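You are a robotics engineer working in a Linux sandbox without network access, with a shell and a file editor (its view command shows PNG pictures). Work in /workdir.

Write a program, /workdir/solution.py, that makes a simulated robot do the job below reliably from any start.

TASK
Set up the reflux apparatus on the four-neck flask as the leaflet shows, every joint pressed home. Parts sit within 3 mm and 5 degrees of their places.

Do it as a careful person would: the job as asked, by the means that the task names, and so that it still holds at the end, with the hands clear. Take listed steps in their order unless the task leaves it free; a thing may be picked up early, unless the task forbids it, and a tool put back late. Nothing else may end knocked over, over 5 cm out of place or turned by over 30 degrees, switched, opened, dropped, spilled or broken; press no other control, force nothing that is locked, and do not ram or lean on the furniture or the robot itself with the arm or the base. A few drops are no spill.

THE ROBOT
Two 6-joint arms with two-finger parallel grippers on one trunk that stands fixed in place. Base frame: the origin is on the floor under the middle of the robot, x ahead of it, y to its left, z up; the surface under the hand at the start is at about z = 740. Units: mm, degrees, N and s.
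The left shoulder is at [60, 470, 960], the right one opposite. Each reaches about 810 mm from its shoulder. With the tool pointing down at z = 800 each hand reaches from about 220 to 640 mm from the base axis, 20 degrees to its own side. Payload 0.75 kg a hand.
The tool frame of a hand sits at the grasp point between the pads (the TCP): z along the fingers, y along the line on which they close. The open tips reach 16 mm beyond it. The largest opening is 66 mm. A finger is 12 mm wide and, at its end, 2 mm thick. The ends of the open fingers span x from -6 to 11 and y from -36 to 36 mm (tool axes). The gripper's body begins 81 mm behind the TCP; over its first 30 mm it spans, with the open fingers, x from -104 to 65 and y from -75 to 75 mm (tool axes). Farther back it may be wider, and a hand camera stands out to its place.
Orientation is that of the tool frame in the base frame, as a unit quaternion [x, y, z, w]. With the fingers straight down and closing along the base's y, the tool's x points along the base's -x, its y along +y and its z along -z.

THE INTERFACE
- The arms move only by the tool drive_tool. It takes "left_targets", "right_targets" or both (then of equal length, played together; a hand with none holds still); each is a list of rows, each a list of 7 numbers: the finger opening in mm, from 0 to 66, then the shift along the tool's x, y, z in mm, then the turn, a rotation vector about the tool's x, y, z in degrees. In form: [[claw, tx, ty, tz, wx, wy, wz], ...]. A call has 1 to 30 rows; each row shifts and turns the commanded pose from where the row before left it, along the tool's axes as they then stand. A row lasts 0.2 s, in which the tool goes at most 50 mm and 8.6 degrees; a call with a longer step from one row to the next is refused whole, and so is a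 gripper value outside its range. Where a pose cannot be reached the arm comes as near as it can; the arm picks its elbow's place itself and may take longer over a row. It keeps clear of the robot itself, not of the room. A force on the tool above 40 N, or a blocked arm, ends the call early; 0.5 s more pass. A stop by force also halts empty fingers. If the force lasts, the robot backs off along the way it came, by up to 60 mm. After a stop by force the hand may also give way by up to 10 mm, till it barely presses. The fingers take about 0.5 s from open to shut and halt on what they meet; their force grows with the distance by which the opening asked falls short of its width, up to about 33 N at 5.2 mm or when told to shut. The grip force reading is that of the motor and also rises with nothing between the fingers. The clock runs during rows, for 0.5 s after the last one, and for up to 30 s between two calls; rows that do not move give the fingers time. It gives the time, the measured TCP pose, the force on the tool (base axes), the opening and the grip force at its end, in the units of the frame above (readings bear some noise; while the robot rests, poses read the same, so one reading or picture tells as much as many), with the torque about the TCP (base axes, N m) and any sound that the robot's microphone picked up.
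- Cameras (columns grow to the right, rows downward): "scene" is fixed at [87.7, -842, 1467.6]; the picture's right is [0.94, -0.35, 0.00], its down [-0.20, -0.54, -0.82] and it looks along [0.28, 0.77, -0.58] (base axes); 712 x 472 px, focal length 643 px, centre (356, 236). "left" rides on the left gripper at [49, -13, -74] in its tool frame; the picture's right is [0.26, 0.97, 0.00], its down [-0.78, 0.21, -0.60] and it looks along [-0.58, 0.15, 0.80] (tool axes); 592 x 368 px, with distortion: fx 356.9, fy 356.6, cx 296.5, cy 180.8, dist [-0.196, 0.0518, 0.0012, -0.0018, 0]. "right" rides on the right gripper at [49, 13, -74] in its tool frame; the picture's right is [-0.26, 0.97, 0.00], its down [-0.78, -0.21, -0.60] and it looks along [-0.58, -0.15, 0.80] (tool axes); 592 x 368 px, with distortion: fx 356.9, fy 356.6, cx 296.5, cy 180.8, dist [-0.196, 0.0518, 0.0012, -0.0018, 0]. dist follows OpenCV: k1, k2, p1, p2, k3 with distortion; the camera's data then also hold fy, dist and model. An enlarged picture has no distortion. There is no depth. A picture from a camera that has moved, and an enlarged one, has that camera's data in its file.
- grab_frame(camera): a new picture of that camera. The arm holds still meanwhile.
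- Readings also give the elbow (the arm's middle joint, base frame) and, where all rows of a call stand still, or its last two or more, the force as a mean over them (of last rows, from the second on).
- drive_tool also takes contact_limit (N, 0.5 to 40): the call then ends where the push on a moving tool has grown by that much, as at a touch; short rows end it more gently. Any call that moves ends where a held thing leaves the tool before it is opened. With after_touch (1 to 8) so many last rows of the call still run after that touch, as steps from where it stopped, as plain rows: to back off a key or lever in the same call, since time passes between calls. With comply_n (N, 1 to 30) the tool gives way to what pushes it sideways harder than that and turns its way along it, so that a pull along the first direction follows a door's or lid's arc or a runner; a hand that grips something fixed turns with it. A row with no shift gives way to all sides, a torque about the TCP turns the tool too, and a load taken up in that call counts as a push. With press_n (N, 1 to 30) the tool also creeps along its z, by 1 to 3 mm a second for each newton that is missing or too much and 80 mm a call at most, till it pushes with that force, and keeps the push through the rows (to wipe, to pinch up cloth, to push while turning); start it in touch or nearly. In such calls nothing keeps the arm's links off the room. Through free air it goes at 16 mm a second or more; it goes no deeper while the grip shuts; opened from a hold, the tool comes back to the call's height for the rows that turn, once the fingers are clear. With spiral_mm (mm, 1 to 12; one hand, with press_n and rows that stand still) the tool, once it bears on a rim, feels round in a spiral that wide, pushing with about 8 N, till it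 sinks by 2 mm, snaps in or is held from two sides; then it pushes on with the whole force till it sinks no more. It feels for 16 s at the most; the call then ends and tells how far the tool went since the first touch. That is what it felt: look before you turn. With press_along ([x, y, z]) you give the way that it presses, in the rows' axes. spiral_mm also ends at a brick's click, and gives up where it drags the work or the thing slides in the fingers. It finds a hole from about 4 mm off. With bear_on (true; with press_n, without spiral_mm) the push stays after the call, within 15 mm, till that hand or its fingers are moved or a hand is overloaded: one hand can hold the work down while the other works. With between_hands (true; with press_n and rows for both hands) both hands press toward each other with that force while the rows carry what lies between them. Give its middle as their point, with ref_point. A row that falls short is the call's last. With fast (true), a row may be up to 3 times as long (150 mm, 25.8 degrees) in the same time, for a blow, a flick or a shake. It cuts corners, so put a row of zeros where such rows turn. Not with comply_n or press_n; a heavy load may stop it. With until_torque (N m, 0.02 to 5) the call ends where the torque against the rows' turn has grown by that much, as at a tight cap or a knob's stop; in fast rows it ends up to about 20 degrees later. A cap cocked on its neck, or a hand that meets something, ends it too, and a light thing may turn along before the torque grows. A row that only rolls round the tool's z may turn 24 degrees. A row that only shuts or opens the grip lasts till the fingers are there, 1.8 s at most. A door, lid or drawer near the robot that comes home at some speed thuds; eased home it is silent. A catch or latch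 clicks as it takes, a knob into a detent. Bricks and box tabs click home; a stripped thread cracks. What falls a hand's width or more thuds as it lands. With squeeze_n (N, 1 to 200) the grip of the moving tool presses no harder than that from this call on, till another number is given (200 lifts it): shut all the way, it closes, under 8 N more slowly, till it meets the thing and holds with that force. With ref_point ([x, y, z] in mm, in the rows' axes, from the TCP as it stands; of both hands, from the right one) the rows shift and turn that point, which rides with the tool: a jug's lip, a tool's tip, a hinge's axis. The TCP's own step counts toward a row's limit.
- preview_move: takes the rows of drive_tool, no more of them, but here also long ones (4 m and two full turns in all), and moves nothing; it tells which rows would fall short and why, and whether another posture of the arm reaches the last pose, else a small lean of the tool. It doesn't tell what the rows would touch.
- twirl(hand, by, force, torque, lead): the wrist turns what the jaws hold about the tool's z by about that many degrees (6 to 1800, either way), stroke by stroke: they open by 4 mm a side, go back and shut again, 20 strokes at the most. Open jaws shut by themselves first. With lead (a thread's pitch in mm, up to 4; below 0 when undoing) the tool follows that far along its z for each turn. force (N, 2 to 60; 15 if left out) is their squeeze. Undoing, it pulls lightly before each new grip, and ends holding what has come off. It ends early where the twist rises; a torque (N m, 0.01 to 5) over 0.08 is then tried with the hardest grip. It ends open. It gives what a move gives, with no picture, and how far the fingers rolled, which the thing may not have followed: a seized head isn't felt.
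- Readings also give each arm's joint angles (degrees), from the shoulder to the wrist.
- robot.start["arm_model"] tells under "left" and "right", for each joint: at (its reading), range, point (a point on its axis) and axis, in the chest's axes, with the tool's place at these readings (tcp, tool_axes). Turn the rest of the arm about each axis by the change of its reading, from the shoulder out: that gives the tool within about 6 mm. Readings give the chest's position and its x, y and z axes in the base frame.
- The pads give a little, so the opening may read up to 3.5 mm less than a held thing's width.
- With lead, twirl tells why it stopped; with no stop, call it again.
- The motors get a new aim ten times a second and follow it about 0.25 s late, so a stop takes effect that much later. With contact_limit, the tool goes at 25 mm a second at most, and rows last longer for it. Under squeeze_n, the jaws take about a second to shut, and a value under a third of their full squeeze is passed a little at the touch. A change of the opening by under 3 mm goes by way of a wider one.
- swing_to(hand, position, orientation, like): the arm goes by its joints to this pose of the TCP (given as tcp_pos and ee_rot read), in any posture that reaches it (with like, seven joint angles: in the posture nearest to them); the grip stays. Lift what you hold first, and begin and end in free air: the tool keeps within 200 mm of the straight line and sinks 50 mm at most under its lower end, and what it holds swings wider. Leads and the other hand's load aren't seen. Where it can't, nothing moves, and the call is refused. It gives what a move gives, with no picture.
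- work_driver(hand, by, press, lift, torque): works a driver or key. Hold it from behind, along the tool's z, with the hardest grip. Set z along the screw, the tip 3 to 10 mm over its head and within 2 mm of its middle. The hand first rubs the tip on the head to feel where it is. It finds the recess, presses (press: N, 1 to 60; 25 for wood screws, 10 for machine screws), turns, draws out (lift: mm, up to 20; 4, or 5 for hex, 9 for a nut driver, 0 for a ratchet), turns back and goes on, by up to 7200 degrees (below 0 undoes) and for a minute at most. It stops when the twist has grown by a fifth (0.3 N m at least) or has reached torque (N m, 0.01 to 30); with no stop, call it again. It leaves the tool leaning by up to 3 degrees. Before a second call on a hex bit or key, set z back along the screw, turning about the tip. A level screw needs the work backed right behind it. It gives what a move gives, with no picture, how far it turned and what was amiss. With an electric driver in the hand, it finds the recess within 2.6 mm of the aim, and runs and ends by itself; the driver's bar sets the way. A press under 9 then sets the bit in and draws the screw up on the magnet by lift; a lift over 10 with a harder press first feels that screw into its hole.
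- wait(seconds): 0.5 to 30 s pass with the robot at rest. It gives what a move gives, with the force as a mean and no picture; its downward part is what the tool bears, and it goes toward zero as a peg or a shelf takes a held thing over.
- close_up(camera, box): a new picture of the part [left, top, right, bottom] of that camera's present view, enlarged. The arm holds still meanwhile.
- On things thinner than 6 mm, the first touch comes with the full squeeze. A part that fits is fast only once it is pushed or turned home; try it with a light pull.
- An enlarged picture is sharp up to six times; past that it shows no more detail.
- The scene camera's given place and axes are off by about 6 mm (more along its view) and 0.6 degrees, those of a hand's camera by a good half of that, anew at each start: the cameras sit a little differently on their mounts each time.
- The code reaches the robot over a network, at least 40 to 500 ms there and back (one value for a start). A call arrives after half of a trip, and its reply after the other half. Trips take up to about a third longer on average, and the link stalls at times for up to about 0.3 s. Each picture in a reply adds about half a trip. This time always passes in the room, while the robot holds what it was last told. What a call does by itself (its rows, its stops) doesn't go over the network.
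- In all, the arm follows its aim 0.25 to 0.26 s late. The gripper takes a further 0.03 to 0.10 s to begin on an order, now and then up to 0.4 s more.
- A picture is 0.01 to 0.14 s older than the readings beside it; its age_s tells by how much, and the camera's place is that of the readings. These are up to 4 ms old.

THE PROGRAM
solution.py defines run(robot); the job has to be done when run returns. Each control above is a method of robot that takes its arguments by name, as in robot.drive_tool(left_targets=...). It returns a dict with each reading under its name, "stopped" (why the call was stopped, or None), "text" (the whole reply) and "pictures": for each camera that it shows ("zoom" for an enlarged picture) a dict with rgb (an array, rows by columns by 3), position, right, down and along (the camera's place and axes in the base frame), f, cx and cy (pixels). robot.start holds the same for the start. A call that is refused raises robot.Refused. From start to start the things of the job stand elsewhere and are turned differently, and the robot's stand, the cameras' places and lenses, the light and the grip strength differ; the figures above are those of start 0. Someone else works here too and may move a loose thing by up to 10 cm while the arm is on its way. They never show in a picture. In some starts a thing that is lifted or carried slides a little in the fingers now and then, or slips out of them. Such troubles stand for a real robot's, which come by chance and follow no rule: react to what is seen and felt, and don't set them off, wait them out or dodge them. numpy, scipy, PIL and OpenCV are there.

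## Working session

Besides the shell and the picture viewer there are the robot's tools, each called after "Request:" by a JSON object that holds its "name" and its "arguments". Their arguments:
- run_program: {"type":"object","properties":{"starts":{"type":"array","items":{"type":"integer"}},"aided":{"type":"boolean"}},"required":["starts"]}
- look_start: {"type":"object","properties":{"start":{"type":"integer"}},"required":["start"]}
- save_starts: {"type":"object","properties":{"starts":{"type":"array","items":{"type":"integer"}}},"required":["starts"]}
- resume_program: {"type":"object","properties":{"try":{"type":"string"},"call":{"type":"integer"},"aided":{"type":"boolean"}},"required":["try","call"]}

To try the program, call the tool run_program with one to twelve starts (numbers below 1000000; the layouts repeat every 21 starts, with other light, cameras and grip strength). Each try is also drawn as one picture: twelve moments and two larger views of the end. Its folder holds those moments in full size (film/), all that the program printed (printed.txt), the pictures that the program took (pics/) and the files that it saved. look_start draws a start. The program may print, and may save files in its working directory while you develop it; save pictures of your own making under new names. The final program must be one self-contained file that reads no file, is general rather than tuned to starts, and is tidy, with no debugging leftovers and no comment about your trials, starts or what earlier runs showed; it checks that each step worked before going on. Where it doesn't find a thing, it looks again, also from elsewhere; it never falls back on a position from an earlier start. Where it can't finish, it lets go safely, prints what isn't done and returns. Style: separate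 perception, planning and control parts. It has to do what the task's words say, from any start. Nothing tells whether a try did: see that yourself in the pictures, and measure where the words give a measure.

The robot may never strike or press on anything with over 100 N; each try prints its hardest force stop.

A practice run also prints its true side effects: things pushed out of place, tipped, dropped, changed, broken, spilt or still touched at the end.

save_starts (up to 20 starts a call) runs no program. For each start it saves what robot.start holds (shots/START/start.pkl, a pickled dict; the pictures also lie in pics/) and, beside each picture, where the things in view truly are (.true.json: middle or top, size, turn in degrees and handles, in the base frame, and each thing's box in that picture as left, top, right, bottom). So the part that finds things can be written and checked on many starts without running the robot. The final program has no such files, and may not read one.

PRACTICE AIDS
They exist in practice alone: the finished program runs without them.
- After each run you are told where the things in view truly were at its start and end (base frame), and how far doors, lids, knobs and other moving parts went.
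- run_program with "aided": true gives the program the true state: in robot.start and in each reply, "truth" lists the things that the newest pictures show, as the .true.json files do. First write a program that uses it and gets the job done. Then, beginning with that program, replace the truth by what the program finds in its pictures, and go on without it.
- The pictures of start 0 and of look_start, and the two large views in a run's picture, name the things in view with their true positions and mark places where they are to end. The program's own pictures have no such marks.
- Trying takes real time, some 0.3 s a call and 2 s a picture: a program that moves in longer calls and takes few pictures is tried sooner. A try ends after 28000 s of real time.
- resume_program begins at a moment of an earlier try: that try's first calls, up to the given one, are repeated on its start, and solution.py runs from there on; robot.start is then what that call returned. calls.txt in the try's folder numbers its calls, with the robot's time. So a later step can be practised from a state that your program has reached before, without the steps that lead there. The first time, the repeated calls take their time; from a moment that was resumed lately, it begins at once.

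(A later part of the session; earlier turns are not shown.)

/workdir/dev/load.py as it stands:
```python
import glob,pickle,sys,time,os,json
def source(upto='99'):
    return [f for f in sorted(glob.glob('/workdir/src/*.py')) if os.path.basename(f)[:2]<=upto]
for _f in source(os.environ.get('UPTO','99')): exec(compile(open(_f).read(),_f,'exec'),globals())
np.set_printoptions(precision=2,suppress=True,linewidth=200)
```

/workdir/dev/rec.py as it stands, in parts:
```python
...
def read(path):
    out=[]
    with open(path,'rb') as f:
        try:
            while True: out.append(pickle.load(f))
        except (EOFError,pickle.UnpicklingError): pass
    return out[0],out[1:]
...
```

```bash
cd /workdir && cat dev/edge.py dev/ba.py dev/base.py; python3 -c "
import pickle
s=pickle.load(open('shots/0/start.pkl','rb')); print(s['arm_model']['right']['range'])"; du -sh runs
```

```text
import sys; sys.path.insert(0,'/workdir/dev')
from base import *
from ba import skew, norm_pts
from scipy.ndimage import map_coordinates
Z=np.array([0,0,1.])
class Shape:
    def __init__(s): s.circ=[];s.sil=[];s.seg=[];s.fr=[];s.bx=[];s.sph=[]
    def lathe(s,prof,o=(0,0,0),a=Z,circles=None,sil=None,solid=True):
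        o=np.array(o,float);a=np.array(a,float)
        for i,(z,r) in enumerate(prof):
            if circles is None or i in circles: s.circ.append((o+a*z,a,r))
        for i,((z0,r0),(z1,r1)) in enumerate(zip(prof,prof[1:])):
            if abs(z1-z0)<.3: continue
            if sil is None or i in sil: s.sil.append((o+a*z0,o+a*z1,r0,r1))
            if solid: s.fr.append((o+a*z0,o+a*z1,r0,r1))
    def box(s,lo,hi,edges=True,top=False):
        s.bx.append((np.array(lo,float),np.array(hi,float)))
        B=np.array([lo,hi],float)
        if not edges: return
        for ax in range(3):
            for i in (0,1):
                for j in (0,1):
                    p=np.zeros((2,3)); p[:,ax]=B[:,ax]; p[:,(ax+1)%3]=B[i,(ax+1)%3]; p[:,(ax+2)%3]=B[j,(ax+2)%3]
                    if top and p[:,2].min()<B[1,2]: continue
                    s.seg.append((p[0],p[1]))
    def samples(s,eye,cnt=None):
        X=[];Tn=[];C=[];it=iter(cnt) if cnt else None
        def num(L):
            n=next(it) if it else int(np.clip(L/2.5,3,40)); C.append(n); return (np.arange(n)+.5)/n
        for c,a,r in s.circ:
            u=unit(np.cross(a,[.3,.5,.11]));v=np.cross(a,u);t=2*np.pi*num(6*r)[:,None]
            X.append(c+r*(u*np.cos(t)+v*np.sin(t)));Tn.append(-u*np.sin(t)+v*np.cos(t))
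        for c,r in s.sph:
            d=eye-c;L=np.linalg.norm(d);a=d/L;u=unit(np.cross(a,[.3,.5,.11]));v=np.cross(a,u);t=2*np.pi*num(6*r)[:,None]
            X.append(c+a*r*r/L+r*np.sqrt(1-r*r/L/L)*(u*np.cos(t)+v*np.sin(t)));Tn.append(-u*np.sin(t)+v*np.cos(t))
        for c0,c1,r0,r1 in s.sil:
            L=np.linalg.norm(c1-c0);a=(c1-c0)/L;d=eye-c0;h=d@a;u=d-h*a;rho=np.linalg.norm(u);u/=rho;v=np.cross(a,u)
            cs=(r0+(r1-r0)/L*h)/rho
            for sg in(1,-1):
                t=num(L)[:,None]; c=np.clip(cs,-.9,.9);w=u*c+sg*v*np.sqrt(1-c*c);A=c0+r0*w;B=c1+r1*w
                X.append(A+(B-A)*t+(1e4 if abs(cs)>.9 else 0));Tn.append(np.tile(unit(B-A),(len(t),1)))
        for A,B in s.seg:
            t=num(np.linalg.norm(B-A))[:,None]*.9+.05;X.append(A+(B-A)*t);Tn.append(np.tile(unit(B-A),(len(t),1)))
        return np.vstack(X),np.vstack(Tn),C
    def inside(s,P,m=.15):
        o=np.zeros(P.shape[:-1],bool)
        for c0,c1,r0,r1 in s.fr:
            L=np.linalg.norm(c1-c0);d=P-c0;h=d@((c1-c0)/L);o|=(h>0)&(h<L)&((d*d).sum(-1)-h*h<(r0+(r1-r0)*h/L-m)**2)
        for lo,hi in s.bx: o|=((P>lo+m)&(P<hi-m)).all(-1)
        return o
def dirn(az,tilt):
    az,tilt=np.radians([az,tilt]); return np.array([np.cos(az)*np.sin(tilt),np.sin(az)*np.sin(tilt),np.cos(tilt)])
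def socket(s,d,top,a,big=False):
    k='C' if big else 's'
    s.lathe([(-d[k+'len'],d[k+'r0']),(-d['rimh'],d[k+'r1'])],top,a,circles=[])
    s.lathe([(-d['rimh'],d[k+'rim']),(0,d[k+'rim'])],top,a,sil=[],solid=False)
def stand(d):
    s=Shape()
    s.box([d['px0'],-d['py'],0],[d['px1'],d['py'],12],top=True)
    s.lathe([(12,d['mr']),(d['mz'],d['mr'])],circles=[1]); s.fr.append((np.array([0,0,50.]),np.array([0,0,66.]),38,40))
    s.lathe([(12,d['rr']),(d['rz'],d['rr'])],[d['rx'],0,0],circles=[1])
    s.box([d['rx']-d['bw'],-d['bw'],d['bz0']],[d['rx']+d['bw'],d['bw'],d['bz1']])
    s.lathe([(20,d['ar']),(d['rx']-d['bw'],d['ar'])],[0,0,(d['bz0']+d['bz1'])/2],[1,0,0],circles=[])
    s.lathe([(d['cz0'],d['cr']),(d['cz1'],d['cr'])]); s.sph.append((np.array([0,0,d['Sz']]),d['Sr']))
    socket(s,dict(d,Clen=18),[0,0,d['Cz']],Z,True)
    for k,az in (('L',90),('F',180),('R',270)):
        a=dirn(az,d[k+'t']); socket(s,d,dirn(az,90)*d[k+'r']+Z*d[k+'z'],a)
    return s
def cone(s,d,k='k'): s.lathe([(0,d[k+'r0']),(d[k+'len'],d[k+'r1'])],circles=[0,1])
def septum(d):
    s=Shape(); s.lathe([(0,d['kr0']),(d['se_z'],d['kr1']),(d['se_z'],d['se_r']),(41,d['se_r'])],circles=[0,2,3]); return s
def stopper(d):
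    s=Shape(); cone(s,d); s.lathe([(d['klen'],d['st_r']),(d['st_z'],d['st_r'])],circles=[0],sil=[]); s.fr.append((Z*d['st_z'],Z*43,12,12))
    P=[dirn(d['st_a']+45*i,90)*d['st_R'] for i in range(9)]
    for a,b in zip(P,P[1:]): s.seg+=[(a+Z*43.5,b+Z*43.5),(a+Z*d['st_z'],b+Z*d['st_z'])]
    return s
def adapter(d):
    s=Shape(); s.lathe([(0,d['kr0']),(d['klen'],d['kr1']),(d['klen'],d['ad_r']),(d['ad_z'],d['ad_r']),(d['ad_z'],d['ad_R']),(58,d['ad_R'])],circles=[0,2,4,5]); s.circ.append((Z*58,Z,d['ad_h'])); return s
def drying(d):
    s=Shape(); cone(s,d); s.lathe([(d['dr_z0'],d['dr_r']),(d['dr_z1'],d['dr_r'])]); s.lathe([(d['dr_z0'],d['dr_R']),(d['dr_z1'],d['dr_R'])],circles=[],solid=False); s.lathe([(d['dr_z1'],d['dr_r']),(85,d['dr_t'])],circles=[1],sil=[]); return s
def funnel(d):
    s=Shape(); cone(s,d); socket(s,d,Z*181,Z); s.lathe([(d['fu_z0'],5),(d['fu_z1'],d['fu_r']),(d['fu_z2'],d['fu_r'])],circles=[],solid=False)
    s.lathe([(d['fb0'],d['fbr']),(d['fb1'],d['fbr'])],[0,0,d['fbz']],[0,1,0]); s.box([-d['fhx'],d['fhy0'],d['fbz']-d['fhz']],[d['fhx'],d['fhy1'],d['fbz']+d['fhz']]); return s
def condenser(d):
    s=Shape(); cone(s,d,'K'); socket(s,d,Z*189,Z); s.lathe([(d['co_z0'],d['co_r']),(d['co_z1'],d['co_r'])],circles=[1],solid=False)
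    for k in '01': s.lathe([(18,d['cbr']),(d['cbl'],d['cbr'])],[0,0,d['cbz'+k]],[0,1,0],circles=[1])
    return s
def thermo(d):
    s=Shape(); s.lathe([(70,d['th_r']),(d['th_z0'],d['th_r'])],circles=[]); s.lathe([(d['th_z0'],d['th_R']),(d['th_z1'],d['th_R'])]); s.lathe([(d['th_z1'],d['th_r']),(d['th_z2'],d['th_r'])],circles=[1]); return s
def cup(s,d,y,k): s.lathe([(16,d[k+'r']),(d[k+'z']-2,d[k+'r'])],[0,y,0],circles=[]); s.lathe([(d[k+'z']-2,d[k+'R']),(d[k+'z'],d[k+'R'])],[0,y,0],circles=[1],sil=[]); s.circ.append((np.array([0,y,d[k+'z']]),Z,d[k+'i']))
def rack4(d):
    s=Shape(); s.box([-45,-115,0],[45,115,16],top=True)
    for i in range(4): cup(s,d,d['r4y']+d['r4p']*(i-1.5),'u')
    return s
def rack3(d):
    s=Shape(); s.box([-45,-115,0],[45,115,16],top=True); cup(s,d,d['r3s'],'u'); cup(s,d,d['r3b'],'U')
    s.lathe([(16,d['tr']),(85,d['tr'])],circles=[1]); return s
DIM=dict(px0=-65,px1=112,py=68,mr=51,mz=50,rr=6,rz=236,rx=87,bw=11,bz0=114,bz1=138,ar=4,cz0=121,cz1=130,cr=19.5,Sz=62,Sr=42,Cz=156,Cr0=16,Cr1=17,Crim=18.3,rimh=2.5,slen=22,sr0=10.8,sr1=11.8,srim=13,
 Lt=30,Ft=30,Rt=30,Lr=48.5,Fr=48.5,Rr=48.5,Lz=144,Fz=144,Rz=144,kr0=8.2,kr1=9.4,klen=24,Kr0=13.2,Kr1=14.6,Klen=28,se_z=26,se_r=13,st_r=11.5,st_z=29,st_a=0,st_R=13.3,ad_r=11.3,ad_z=40,ad_R=12.3,ad_h=6,
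 dr_z0=42,dr_z1=73,dr_r=12,dr_R=13.5,dr_t=9,fu_z0=58,fu_z1=74,fu_z2=145,fu_r=16,fb0=-14,fb1=17,fbr=6,fbz=47,fhx=11,fhy0=19,fhy1=25,fhz=3,co_z0=52,co_z1=150,co_r=17,cbr=3.5,cbl=38,cbz0=62,cbz1=138,
 th_r=3.5,th_R=6.5,th_z0=135,th_z1=147,th_z2=206,ur=11,uR=12,ui=9.5,uz=39,Ur=16,UR=17,Ui=14.6,Uz=43,r4y=0,r4p=52,r3s=-72,r3b=68,tr=6.5)
BUILD=dict(stand=stand,septum=septum,stopper=stopper,adapter=adapter,drying=drying,funnel=funnel,condenser=condenser,thermo=thermo,rack4=rack4,rack3=rack3)
def flat(x,y,z,yaw): return pose(rotv([0,0,np.radians(yaw)]),[x,y,z])
STEPS=np.array([.6,1.2,2.5,4,6,9,13,18,24,31,39,48,58,70,85,100,120,140,170,200])
def xf(T,P): return P@T[:3,:3].T+T[:3,3]
def visible(X,eye,shapes,poses):
    d=eye-X; d/=np.linalg.norm(d,axis=1)[:,None]; P=X[:,None]+d[:,None]*STEPS[:,None]; v=np.ones(len(X),bool)
    for k,s in shapes.items():
        Q=xf(inv(poses[k]),P); near=(abs(Q[...,0])<120)&(abs(Q[...,1])<120) if k[:4] in('stan','rack') else (Q[...,0]**2+Q[...,1]**2<40**2)
        o=np.zeros(near.shape,bool); o[near]=s.inside(Q[near]); v&=~o.any(1)
    return v
FING={'right':[[(0,245),(163,130),(182,160),(140,368),(0,368)],[(402,68),(592,100),(592,368),(520,368),(402,108)]],'left':[[(0,110),(200,78),(205,120),(90,368),(0,368)],[(422,135),(592,230),(592,368),(455,368),(408,160)]]}
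def finger_free(p,wide,X,T):
    if p['cam']=='scene': return np.ones(len(X),bool)
    m=np.ones((368,592),'u1'); cv2.fillPoly(m,[np.array(q) for q in FING[p['cam']]],0); m=cv2.erode(m,np.ones((13,13)))
    u=np.clip(np.nan_to_num(project(wide,X,T)),0,[591,367]).astype(int); return m[u[:,1],u[:,0]]>0
def view_samples(p,wide,T,shapes,poses,only=None):
    out={}; H,W=p['rgb'].shape[:2]
    for k,s in shapes.items():
        if only and k not in only: continue
        eye=xf(inv(poses[k]),T[:3,3]); X,t,C=s.samples(eye); Xw=xf(poses[k],X); Y=xf(inv(T),Xw)
        u=project(p,Xw,T); ok=(Y[:,2]>20)&(abs(Y[:,0])<1.1*Y[:,2])&(abs(Y[:,1])<.8*Y[:,2])&(u>6).all(1)&(u<[W-6,H-6]).all(1)&(X[:,0]<5e3)
        i=np.nonzero(ok)[0]
        if len(i)<3: continue
        i=i[finger_free(p,wide,Xw[i],T)]; i=i[visible(Xw[i],T[:3,3],shapes,poses)]
        if len(i)<3: continue
        du=project(p,Xw[i]+.1*t[i]@poses[k][:3,:3].T,T)-u[i]; du/=np.linalg.norm(du,axis=1)[:,None]
        out[k]=dict(i=i,C=C,eye=eye,X=X[i],Xw=Xw[i],u=u[i],t=du,n=du[:,::-1]*[1,-1],sc=p['f']/Y[i,2])
    return out
def search(p,m,reach):
    if 'lin' not in p: p['lin']=np.sqrt(cv2.GaussianBlur(p['rgb'].astype('f4'),(0,0),.7)+10)*22
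    R=np.maximum(reach*m['sc'],1.5); K=int(np.ceil(R.max()*2))+2; o=np.arange(-K,K+1)*.5
    P=m['u'][:,None,None]+m['n'][:,None,None]*o[:,None,None]+m['t'][:,None,None]*np.array([-1.5,0,1.5])[:,None]-.5
    P=P.reshape(len(R),-1,2).astype('f4'); I=cv2.remap(p['lin'],P[...,0],P[...,1],cv2.INTER_LINEAR,borderMode=cv2.BORDER_REPLICATE).reshape(len(R),len(o),3,3).mean(2)
    G=np.sqrt(((I[:,2:]-I[:,:-2])**2).mean(2)); o=o[1:-1]
    pk=(G[:,1:-1]>=G[:,2:])&(G[:,1:-1]>G[:,:-2]); S=pk*np.minimum(G[:,1:-1],15)*np.exp(-.5*(o[1:-1]/(R[:,None]*.6))**2)*(abs(o[1:-1])<=R[:,None])
    j=S.argmax(1)+1; r=np.arange(len(j)); a,b,c=G[r,j-1],G[r,j],G[r,j+1]
    off=o[j]+.25*(a-c)/np.minimum(a-2*b+c,-1e-6); return off,(S.max(1)>0)*np.clip((b-1.5)/5,0,1)
def draw(p,wide,T,shapes,poses,s=2):
    im=cv2.resize(p['rgb'][...,::-1],None,fx=s,fy=s,interpolation=cv2.INTER_CUBIC)
    for k,m in view_samples(p,wide,T,shapes,poses).items():
        for u in m['u']: cv2.circle(im,tuple(np.round((u*s-.5)*16).astype(int)),16,(255,0,255),-1,cv2.LINE_AA,4)
    return im
def fit(pics,wides,Ts,group,dim,poses,reach,free,dim0,poses0,T0,psig,csig=(6,1.5)):
    names=list(poses); nc=max(group)+1; N=len(free)+6*len(names)+6*nc; H=np.zeros((N,N)); g=np.zeros(N)
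    shapes={k:BUILD[k](dim) for k in names}; alt={k:{} for k in names}
    for k in names:
        X0,_,C=shapes[k].samples(np.array([200,300,400.]))
        for j,f in enumerate(free):
            s=BUILD[k]({**dim,f:dim[f]+.05})
            if np.abs(s.samples(np.array([200,300,400.]),C)[0]-X0).max()>1e-6: alt[k][j]=s
    allr=[]
    for p,w,gi in zip(pics,wides,group):
        T=Ts[gi]
        for k,m in view_samples(p,w,T,shapes,poses).items():
            off,wt=search(p,m,reach); sig=np.hypot(.5,.15*m['sc']); sc=np.maximum(.35*reach*m['sc'],.5); wt=wt/sig**2/(1+(off/sc)**2)/10
            JX=np.stack([((project(p,m['Xw']+e*.01,T)-m['u'])*m['n']).sum(1)*100 for e in np.eye(3)],1)
            Jo=np.c_[JX,np.cross(m['Xw']-poses[k][:3,3],JX)]; Jc=-np.c_[JX,np.cross(m['Xw']-T[:3,3],JX)]
            JL=JX@poses[k][:3,:3]; Jd=[np.clip((JL*(s.samples(m['eye'],m['C'])[0][m['i']]-m['X'])).sum(1)*20,-100,100) for s in alt[k].values()]
            J=np.column_stack(Jd+[Jo,Jc]); a=len(free)+6*names.index(k); b=len(free)+6*len(names)+6*gi
            idx=np.r_[list(alt[k]),a:a+6,b:b+6].astype(int); H[np.ix_(idx,idx)]+=J.T@(J*wt[:,None]); g[idx]+=J.T@(wt*off); allr.append((off/m['sc'])[wt>0])
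    for j,f in enumerate(free): H[j,j]+=1/9; g[j]+=(dim0[f]-dim[f])/9
    def prior(a,T,Tp,s):
        W=1/np.r_[s[:3],np.radians(s[3:])]**2; H[a:a+6,a:a+6]+=np.diag(W); g[a:a+6]+=W*np.r_[Tp[:3,3]-T[:3,3],logr(Tp[:3,:3]@T[:3,:3].T)]
    for i,k in enumerate(names): prior(len(free)+6*i,poses[k],poses0[k],np.array(psig[k],float))
    for i in range(nc): prior(len(free)+6*len(names)+6*i,Ts[i],T0[i],np.array([csig[0]]*3+[csig[1]]*3))
    d=np.linalg.solve(H,g)*1.3
    for j,f in enumerate(free): dim[f]+=d[j]
    def up(T,v): T[:3,3]+=v[:3]; T[:3,:3]=rotv(v[3:])@T[:3,:3]
    for i,k in enumerate(names): up(poses[k],d[len(free)+6*i:][:6])
    for i in range(nc): up(Ts[i],d[len(free)+6*len(names)+6*i:][:6])
    r=np.concatenate(allr); return len(r),np.median(abs(r))
import sys; sys.path.insert(0,'/workdir/dev')
from base import *
import scipy.sparse as sp, scipy.sparse.linalg as spl
def norm_pts(p,uv):
    K=np.array([[p['f'],0,p['cx']],[0,p.get('fy',p['f']),p['cy']],[0,0,1]])
    d=np.array(p.get('dist',np.zeros(5)),float)
    return cv2.undistortPointsIter(np.asarray(uv,float).reshape(-1,1,2),K,d,None,None,(3,30,1e-9)).reshape(-1,2)
def feats(p):
    g=cv2.cvtColor(p['rgb'],cv2.COLOR_RGB2GRAY)
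    k,d=cv2.SIFT_create(3000,contrastThreshold=0.012,enable_precise_upscale=True).detectAndCompute(g,None)
    uv=np.array([x.pt for x in k]); d=np.sqrt(d/d.sum(1,keepdims=True))
    return uv,norm_pts(p,uv+OFF),d.astype('f4')
OFF=0.5
def tri(Ts,xs):
    A=np.zeros((3,3));b=np.zeros(3)
    for T,x in zip(Ts,xs):
        d=unit(T[:3,:3]@np.r_[x,1]); M=np.eye(3)-np.outer(d,d); A+=M;b+=M@T[:3,3]
    return np.linalg.solve(A+1e-9*np.eye(3),b)
def match(pics,F,Ts,gate,ratio=.8):
    out=[]
    for i in range(len(pics)):
        for j in range(i):
            S=F[i][2]@F[j][2].T
            b=Ts[i][:3,3]-Ts[j][:3,3]
            if np.linalg.norm(b)<25: continue
            di=np.c_[F[i][1],np.ones(len(F[i][1]))]@Ts[i][:3,:3].T; dj=np.c_[F[j][1],np.ones(len(F[j][1]))]@Ts[j][:3,:3].T
            di/=np.linalg.norm(di,axis=1)[:,None]; dj/=np.linalg.norm(dj,axis=1)[:,None]
            n=np.cross(di,b); n/=np.linalg.norm(n,axis=1)[:,None]
            S[np.abs(n@dj.T)>gate]=0
            a=S.argmax(1); r=np.arange(len(a)); s1=S[r,a].copy(); mutual=S.argmax(0)[a]==r; S[r,a]=0; s2=S.max(1)
            ok=mutual&((2-2*s1)<ratio**2*(2-2*s2))&(s1>.92)
            I=r[ok];Jx=a[ok]
            c=(di[I]*dj[Jx]).sum(1); t=(-(di[I]@b)+c*(dj[Jx]@b))/(1-c*c+1e-9)
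            X=Ts[i][:3,3]+t[:,None]*di[I]; k=(t>120)&(X[:,2]>690)&(X[:,2]<1050)&(t<1200)&(X[:,0]>180)&(X[:,0]<800)
            I=I[k];Jx=Jx[k]
            if len(I)<10: continue
            if gate>.01:
                E,m=cv2.findEssentialMat(F[i][1][I],F[j][1][Jx],np.eye(3),cv2.RANSAC,.999,1/357)
                if m is None or m.sum()<12: continue
                m=m.ravel()>0; I=I[m];Jx=Jx[m]
            out+= [((i,x),(j,y)) for x,y in zip(I,Jx)]
    par={}
    def f(x):
        while par.setdefault(x,x)!=x: par[x]=par[par[x]]; x=par[x]
        return x
    for a,b in out: par[f(a)]=f(b)
    tr={}
    for x in list(par): tr.setdefault(f(x),[]).append(x)
    return [t for t in tr.values() if len(t)>=3 and len({c for c,_ in t})==len(t)]
def skew(v):
    K=np.zeros(v.shape[:-1]+(3,3));K[...,0,1]=-v[...,2];K[...,0,2]=v[...,1];K[...,1,0]=v[...,2];K[...,1,2]=-v[...,0];K[...,2,0]=-v[...,1];K[...,2,1]=v[...,0];return K
def adjust(pics,F,Ts,tracks,group,sig,scales,plane=False):
    T0=[cam_T(p) for p in pics]; nc=max(group)+1
    X=np.array([tri([Ts[c] for c,_ in t],[F[c][1][k] for c,k in t]) for t in tracks])
    ci=np.array([c for t in tracks for c,_ in t]); pi=np.array([n for n,t in enumerate(tracks) for _ in t]); ob=np.array([F[c][1][k] for t in tracks for c,k in t])
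    fs=np.array([min(p['f'],1000) for p in pics])[ci]; Ts=np.array(Ts); group=np.array(group); gi=group[ci]
    rep=[list(group).index(g) for g in range(nc)]
    for sc in scales:
        R=Ts[ci,:3,:3]; D=X[pi]-Ts[ci,:3,3]; Y=np.einsum('nji,nj->ni',R,D); x=Y[:,:2]/Y[:,2:]
        r=(x-ob)*fs[:,None]; e=np.linalg.norm(r,axis=1); w=(Y[:,2]>50)/np.sqrt(1+(e/sc)**2)/.3
        Jy=np.zeros((len(r),2,3));Jy[:,0,0]=Jy[:,1,1]=1;Jy[:,:,2]=-x;Jy*=(fs*w/Y[:,2])[:,None,None]
        JX=Jy@R.transpose(0,2,1); Jc=np.concatenate([-JX,JX@skew(D)],2); r=r*w[:,None]
        V=np.zeros((len(X),3,3));np.add.at(V,pi,JX.transpose(0,2,1)@JX);V+=1e-4*np.eye(3)
        gp=np.zeros((len(X),3));np.add.at(gp,pi,np.einsum('nij,ni->nj',JX,r))
        if plane:
            dz=X[:,2]-740; wz=(abs(dz)<plane)/(1+(dz/(plane/6))**2)/1.**2; V[:,2,2]+=wz; gp[:,2]+=wz*dz
        U=np.zeros((nc,6,6));np.add.at(U,gi,Jc.transpose(0,2,1)@Jc); gc=np.zeros((nc,6));np.add.at(gc,gi,np.einsum('nij,ni->nj',Jc,r))
        for g_,c in enumerate(rep):
            W=1/np.r_[[sig[c][0]]*3,[np.radians(sig[c][1])]*3]**2
            U[g_]+=np.diag(W); gc[g_]+=W*np.r_[Ts[c,:3,3]-T0[c][:3,3],logr(Ts[c,:3,:3]@T0[c][:3,:3].T)]
        Wb=Jc.transpose(0,2,1)@JX
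        rows=(gi[:,None,None]*6+np.arange(6)[:,None]+0*np.arange(3)).ravel(); cols=(pi[:,None,None]*3+0*np.arange(6)[:,None]+np.arange(3)).ravel()
        W=sp.csr_matrix((Wb.ravel(),(rows,cols)),shape=(6*nc,3*len(X)))
        Vi=sp.bsr_matrix((np.linalg.inv(V),np.arange(len(X)),np.arange(len(X)+1))).tocsr()
        S=sp.block_diag(list(U)).toarray()-(W@Vi@W.T).toarray()
        dc=-np.linalg.solve(S,gc.ravel()-W@(Vi@gp.ravel())); X=X-(Vi@(gp.ravel()+W.T@dc)).reshape(-1,3); dc=dc.reshape(-1,6)
        for c in range(len(Ts)): Ts[c,:3,3]+=dc[group[c],:3]; Ts[c,:3,:3]=rotv(dc[group[c],3:])@Ts[c,:3,:3]
    print('tracks',len(X),'obs',len(e),'median',np.median(e),'inl',(e<1).mean())
    return Ts,X,np.bincount(ci[e<1],minlength=len(Ts))
def solve(pics):
    F=[feats(p) for p in pics]; Ts=[cam_T(p) for p in pics]
    keys=[(p['cam'],tuple(np.round(p['position']))) for p in pics]; u={k:n for n,k in enumerate(dict.fromkeys(keys))}; group=[u[k] for k in keys]
    sig=[(6,.6) if p['cam']=='scene' else (10,4) for p in pics]
    tr=match(pics,F,Ts,.12,.75); Ts,X,n=adjust(pics,F,Ts,tr,group,sig,[30,20,10,5,3,2,1,1,1,1])
    tr=match(pics,F,Ts,.005); Ts,X,n=adjust(pics,F,Ts,tr,group,sig,[3,2,1,1,.5,.5])
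    z=X[:,2]; k=abs(z-740)<25
    for it in range(10):
        A=np.c_[X[:,0]-400,X[:,1],np.ones(len(X))]; c=np.linalg.lstsq(A[k],z[k],rcond=None)[0]; k=abs(A@c-z)<max(1.5,12/(1+it))
    print('plane',c,k.sum())
    return Ts,X,n,F,tr,group,sig
if __name__=='__main__':
    D=pickle.load(open(sys.argv[1]+'/data.pkl','rb')); pics=D['pics']
    Ts,X,n,F,tr,group,sig=solve(pics)
    Ts,X,n=adjust(pics,F,Ts,tr,group,sig,[1]*4,plane=20); Ts,X,n=adjust(pics,F,Ts,tr,group,sig,[.5]*4,plane=3)
    for p,T,k in zip(pics,Ts,n):
        C=cam_T(p); p['T']=T; p['inl']=k
        print(p['cam'],k,np.round(T[:3,3]-C[:3,3],1),np.round(np.degrees(logr(T[:3,:3]@C[:3,:3].T)),1))
    D['X']=X; pickle.dump(D,open(sys.argv[1]+'/ba.pkl','wb'))
import math, os, pickle, time
import numpy as np, cv2
from scipy.spatial.transform import Rotation as Rot

def unit(v):
    v=np.asarray(v,float); return v/np.linalg.norm(v)
def rotv(v):
    return cv2.Rodrigues(np.asarray(v,float))[0]
def logr(R):
    return Rot.from_matrix(R).as_rotvec()
def pose(R,p):
    T=np.eye(4); T[:3,:3]=R; T[:3,3]=p; return T
def inv(T):
    return pose(T[:3,:3].T,-T[:3,:3].T@T[:3,3])
def tool_rot(az,pitch,roll=0):
    """az: heading of the fingers, pitch: 0 = straight down, 90 = level"""
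    return Rot.from_euler('ZYZ',[az,180-pitch,roll],degrees=True).as_matrix()

class Kin:
    def __init__(s,start,side):
        m=start['arm_model'][side]; k=[0,1,3,4,5,6]
        C=np.array(start['chest axes']).T; c=np.array(start['chest position'])
        s.at=np.array(m['at'])[k]; s.rng=np.array(m['range'])[k]
        s.pt=np.array(m['point'])[k]@C.T+c; s.ax=np.array([unit(a) for a in np.array(m['axis'])[k]])@C.T
        s.T0=pose(Rot.from_matrix(C@np.array(m['tool_axes']).T).as_matrix(),C@np.array(m['tcp'])+c)
    def fk(s,q,full=False):
        T=np.eye(4); P=[];A=[]
        for i in range(6):
            P.append(T[:3,:3]@s.pt[i]+T[:3,3]);A.append(T[:3,:3]@s.ax[i])
            R=rotv(s.ax[i]*np.radians(q[i]-s.at[i])); T=T@pose(R,s.pt[i]-R@s.pt[i])
        T=T@s.T0
        return (T,np.array(P),np.array(A)) if full else T

def qof(r,side): return np.array(r[side+'_joint angles'])[[0,1,3,4,5,6]]
def tcp(r,side): return pose(Rot.from_quat(r[side+'_ee_rot']).as_matrix(),r[side+'_tcp_pos'])

class Rig:
    def __init__(s,robot):
        s.robot=robot; s.r=robot.start; s.log=[]; s.pics=[]
        s.cmd={h:tcp(s.r,h) for h in('left','right')}; s.claw={'left':66,'right':66}
        s.kin={h:Kin(robot.start,h) for h in s.cmd}
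    def T(s,h): return tcp(s.r,h)
    def rows(s,h,goal,step=30,turn=8):
        A=s.cmd[h]; dp=goal[:3,3]-A[:3,3]; w=logr(A[:3,:3].T@goal[:3,:3])
        n=max(1,int(np.ceil(max(np.linalg.norm(dp)/step,np.degrees(np.linalg.norm(w))/turn))))
        out=[]
        for i in range(n):
            R=A[:3,:3]@rotv(w*i/n)
            out.append([s.claw[h],*(R.T@dp/n),*np.degrees(w/n)])
        return [[float(x) for x in r] for r in out]
    def move(s,h,goal,step=30,turn=8,**kw):
        rows=s.rows(h,goal,step,turn)
        for i in range(0,len(rows),30):
            s.r=s.robot.drive_tool(**{h+'_targets':rows[i:i+30]},**kw)
            if s.r['stopped']: break
        s.cmd[h]=goal.copy()
        if s.r['stopped']: print('STOP',s.r['stopped']); s.cmd[h]=s.T(h)
        s.log.append((h,goal,{k:v for k,v in s.r.items() if k!='pictures'}))
        return s.r
    def err(s,h,goal):
        T=s.T(h); return np.round(T[:3,3]-goal[:3,3],1),np.round(np.degrees(logr(T[:3,:3]@goal[:3,:3].T)),1)
    def shot(s,cam,box=None):
        r=s.robot.grab_frame(camera=cam) if box is None else s.robot.close_up(camera=cam,box=[float(b) for b in box])
        p=dict(r['pictures'][cam if box is None else 'zoom']); p['cam']=cam; p['box']=box; p['n']=s.robot._n
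        p['read']={k:v for k,v in s.r.items() if k not in('pictures',)}; p['truth']=r.get('truth')
        s.pics.append(p); return p
    def save(s):
        pickle.dump({'pics':s.pics,'log':s.log,'start':s.robot.start},open('data.pkl','wb'))

def look_at(eye_tcp,az,pitch,roll): return pose(tool_rot(az,pitch,roll),eye_tcp)

def cam_T(p): return pose(Rot.from_matrix(np.column_stack([p['right'],p['down'],p['along']])).as_matrix(),p['position'])
def project(p,X,T=None):
    T=cam_T(p) if T is None else T
    Y=(np.asarray(X,float)-T[:3,3])@T[:3,:3]; x=Y[...,0]/Y[...,2]; y=Y[...,1]/Y[...,2]
    if 'dist' in p:
        k1,k2,p1,p2,_=p['dist']; r=x*x+y*y; d=1+k1*r+k2*r*r
        x,y=x*d+2*p1*x*y+p2*(r+2*x*x),y*d+p1*(r+2*y*y)+2*p2*x*y
    return np.stack([p['f']*x+p['cx'],p.get('fy',p['f'])*y+p['cy']],-1)
def ik(k,T,q0):
    q=np.array(q0,float)
    for it in range(60):
        F,P,A=k.fk(q,True)
        e=np.r_[T[:3,3]-F[:3,3],200*logr(T[:3,:3]@F[:3,:3].T)]
        if np.linalg.norm(e)<.05: break
        J=np.c_[np.cross(A,F[:3,3]-P),200*A].T
        dq=np.degrees(np.linalg.solve(J.T@J+25*np.eye(6),J.T@e)); dq*=min(1,20/np.abs(dq).max())
        q=np.clip(q+dq,k.rng[:,0],k.rng[:,1])
    return q,np.linalg.norm(e)
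def view_pose(mount,target,az,el,dist,spin=0):
    """camera looks at target with heading az, el degrees below the horizon"""
    C=Rot.from_euler('ZYZ',[az,90+el,-90+spin],degrees=True).as_matrix()
    return pose(C,np.array(target)-dist*C[:,2])@inv(mount)
def lowest(T):
    P=np.array([[x,y,z] for x in(-104,65) for y in(-75,75) for z in(-81,-130)]+[[0,36,16],[0,-36,16]])
    return (P@T[:3,:3].T+T[:3,3])
FIT0={'right':np.array([0.6,0.19,0,-1.27,1.18,-0.17,5.08,-1.57,0.78,-0.36,0.01,-0.04]),'left':np.array([0.79,0.4,0.34,-3.,1.03,-2.69,-4.15,-1.42,-9.53,0.1,0.05,0.14])}
def fit_cam(g,h,p):
    x=FIT0[h];q=qof(p['read'],h);k=g.kin[h]
    return k.fk(q+x[:6])@inv(k.fk(q))@cam_T(p)@pose(rotv(np.radians(x[9:12])),x[6:9])
def swing(g,h,G,like=None):
    kw={} if like is None else {'like':[float(x) for x in np.insert(like,2,0)]}
    g.r=g.robot.swing_to(hand=h,position=[float(x) for x in G[:3,3]],orientation=[float(x) for x in Rot.from_matrix(G[:3,:3]).as_quat()],**kw); g.cmd[h]=G.copy()
    if g.r['stopped']: print('STOP',g.r['stopped'])
[[-175.0, 175.0], [-104.0, 70.0], [0.0, 0.0], [2.0, 178.0], [-175.0, 175.0], [-105.0, 126.0], [-175.0, 175.0]]
1.3G	runs
```

```bash
cd /workdir && cat > tmp/chk.py <<'E'
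import sys; sys.path.insert(0,'/workdir/dev')
from load import *
import rec
for d in sorted(glob.glob('runs/0[12][089]_start10*')):
    s,P=rec.read(d+'/pics.pkl'); D={}
    for p in P:
        for t in p['truth'] or []: D.setdefault(t['name'],set()).add((*t['centre'],t['yaw'],t['tilt']))
    print(d,len(P),{k:v for k,v in D.items() if len(v)>(2 if k in('leaflet','glassware holder') else 1)},[(k,list(v)[0]) for k,v in D.items() if list(v)[0][4]>2 and k!='leaflet'])
i=[i for i,p in enumerate(P) if p['box'] and p['cam']!='scene'][0]
for p in P[i-1:i+1]: print({k:v for k,v in p.items() if k not in('jpg','read','truth')})
print({t['name']:t['size'] for p in P for t in p['truth'] or []})
print([t for p in P for t in p['truth'] or [] if t['name']=='drying tube'][0])
E
python3 tmp/chk.py
```

```text
runs/018_start1008 113 {} []
runs/018_start1009 109 {} []
runs/019_start1010 110 {} [('thermometer adapter', (563.0, -371.0, 751.0, -168.0, 86))]
runs/019_start1011 112 {} []
runs/019_start1012 118 {} [('dropping funnel', (532.0, 364.0, 757.0, -100.0, 92))]
runs/019_start1013 101 {} [('green stopper', (423.0, -310.0, 751.0, -11.0, 82))]
runs/019_start1014 104 {'leaflet': {(689.0, 780.0, 873.0, -90.0, 0), (684.0, -940.0, 873.0, -90.0, 0), (693.0, -33.0, 873.0, -91.0, 0)}} []
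runs/019_start1015 93 {} [('dropping funnel', (613.0, -163.0, 818.0, 178.0, 36)), ('bulb condenser', (545.0, -121.0, 770.0, 140.0, 75))]
runs/019_start1016 107 {} []
runs/019_start1017 117 {} []
runs/019_start1018 109 {} []
runs/020_start1019 107 {} [('thermometer adapter', (296.0, -390.0, 751.0, -2.0, 86))]
runs/020_start1020 103 {} []
runs/020_start1021 98 {} [('drying tube', (511.0, -301.0, 754.0, 145.0, 90))]
runs/020_start1022 107 {} [('bulb condenser', (405.0, -210.0, 780.0, -18.0, 76)), ('drying tube', (234.0, -290.0, 754.0, 95.0, 91))]
runs/020_start1023 111 {} [('red septum', (298.0, -205.0, 761.0, -34.0, 180)), ('drying tube', (459.0, 219.0, 754.0, 2.0, 90))]
runs/020_start1024 109 {} []
runs/020_start1025 123 {} []
runs/020_start1026 105 {} [('red septum', (521.0, -248.0, 762.0, 50.0, 10)), ('bulb condenser', (503.0, -177.0, 775.0, -101.0, 76))]
runs/020_start1027 99 {} [('drying tube', (400.0, -108.0, 753.0, -25.0, 90))]
{'position': array([ 193.5,   82.6, 1040.7]), 'right': array([-0.86, -0.49, -0.12]), 'down': array([-0.31,  0.7 , -0.64]), 'along': array([ 0.4 , -0.52, -0.76]), 'f': 356.9, 'cx': 296.5, 'cy': 180.8, 'fy': 356.6, 'dist': array([-0.2 ,  0.05,  0.  , -0.  ,  0.  ]), 'model': 'radial', 'age_s': 0.026, 'cam': 'left', 'box': None, 'call': 36, 'note': {}, 'size': (592, 368)}
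{'position': array([ 193.5,   82.7, 1040.8]), 'right': array([-0.86, -0.49, -0.12]), 'down': array([-0.31,  0.7 , -0.64]), 'along': array([ 0.4 , -0.52, -0.76]), 'f': 1289.8, 'cx': 341.8, 'cy': 388.7, 'age_s': 0.032, 'cam': 'left', 'box': [204.5674806018685, 76.97775578620835, 363.94167985680076, 176.04820397170676], 'call': 37, 'note': {}, 'size': (592, 373)}
{'red septum': [26.0, 26.0, 42.0], 'thermometer adapter': [24.0, 24.0, 58.0], 'dropping funnel': [32.0, 39.0, 181.0], 'bulb condenser': [34.0, 55.0, 189.0], 'yellow thermometer': [14.0, 12.0, 210.0], 'green stopper': [27.0, 27.0, 44.0], 'drying tube': [27.0, 27.0, 86.0], 'glassware holder': [90.0, 230.0, 85.0], 'clamp knob': [33.0, 33.0, 28.0], 'leaflet': [420.0, 193.0, 265.0], 'filter base': [90.0, 90.0, 155.0], 'pressure plate': [43.0, 43.0, 22.0], 'filter hood': [58.0, 58.0, 88.0], 'scrap tray': [120.0, 120.0, 28.0], 'clogged cartridge': [42.0, 42.0, 60.0], 'white liner': [44.0, 44.0, 91.0], 'reactor head': [104.0, 104.0, 42.0], 'liner lid': [44.0, 44.0, 15.0], 'parts board': [130.0, 220.0, 31.0], 'red gasket': [58.0, 57.0, 6.0]}
{'name': 'drying tube', 'centre': [400.0, -108.0, 753.0], 'size': [27.0, 27.0, 86.0], 'yaw': -25.0, 'tilt': 90, 'foot_top_z': [737.0, 769.0]}
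```

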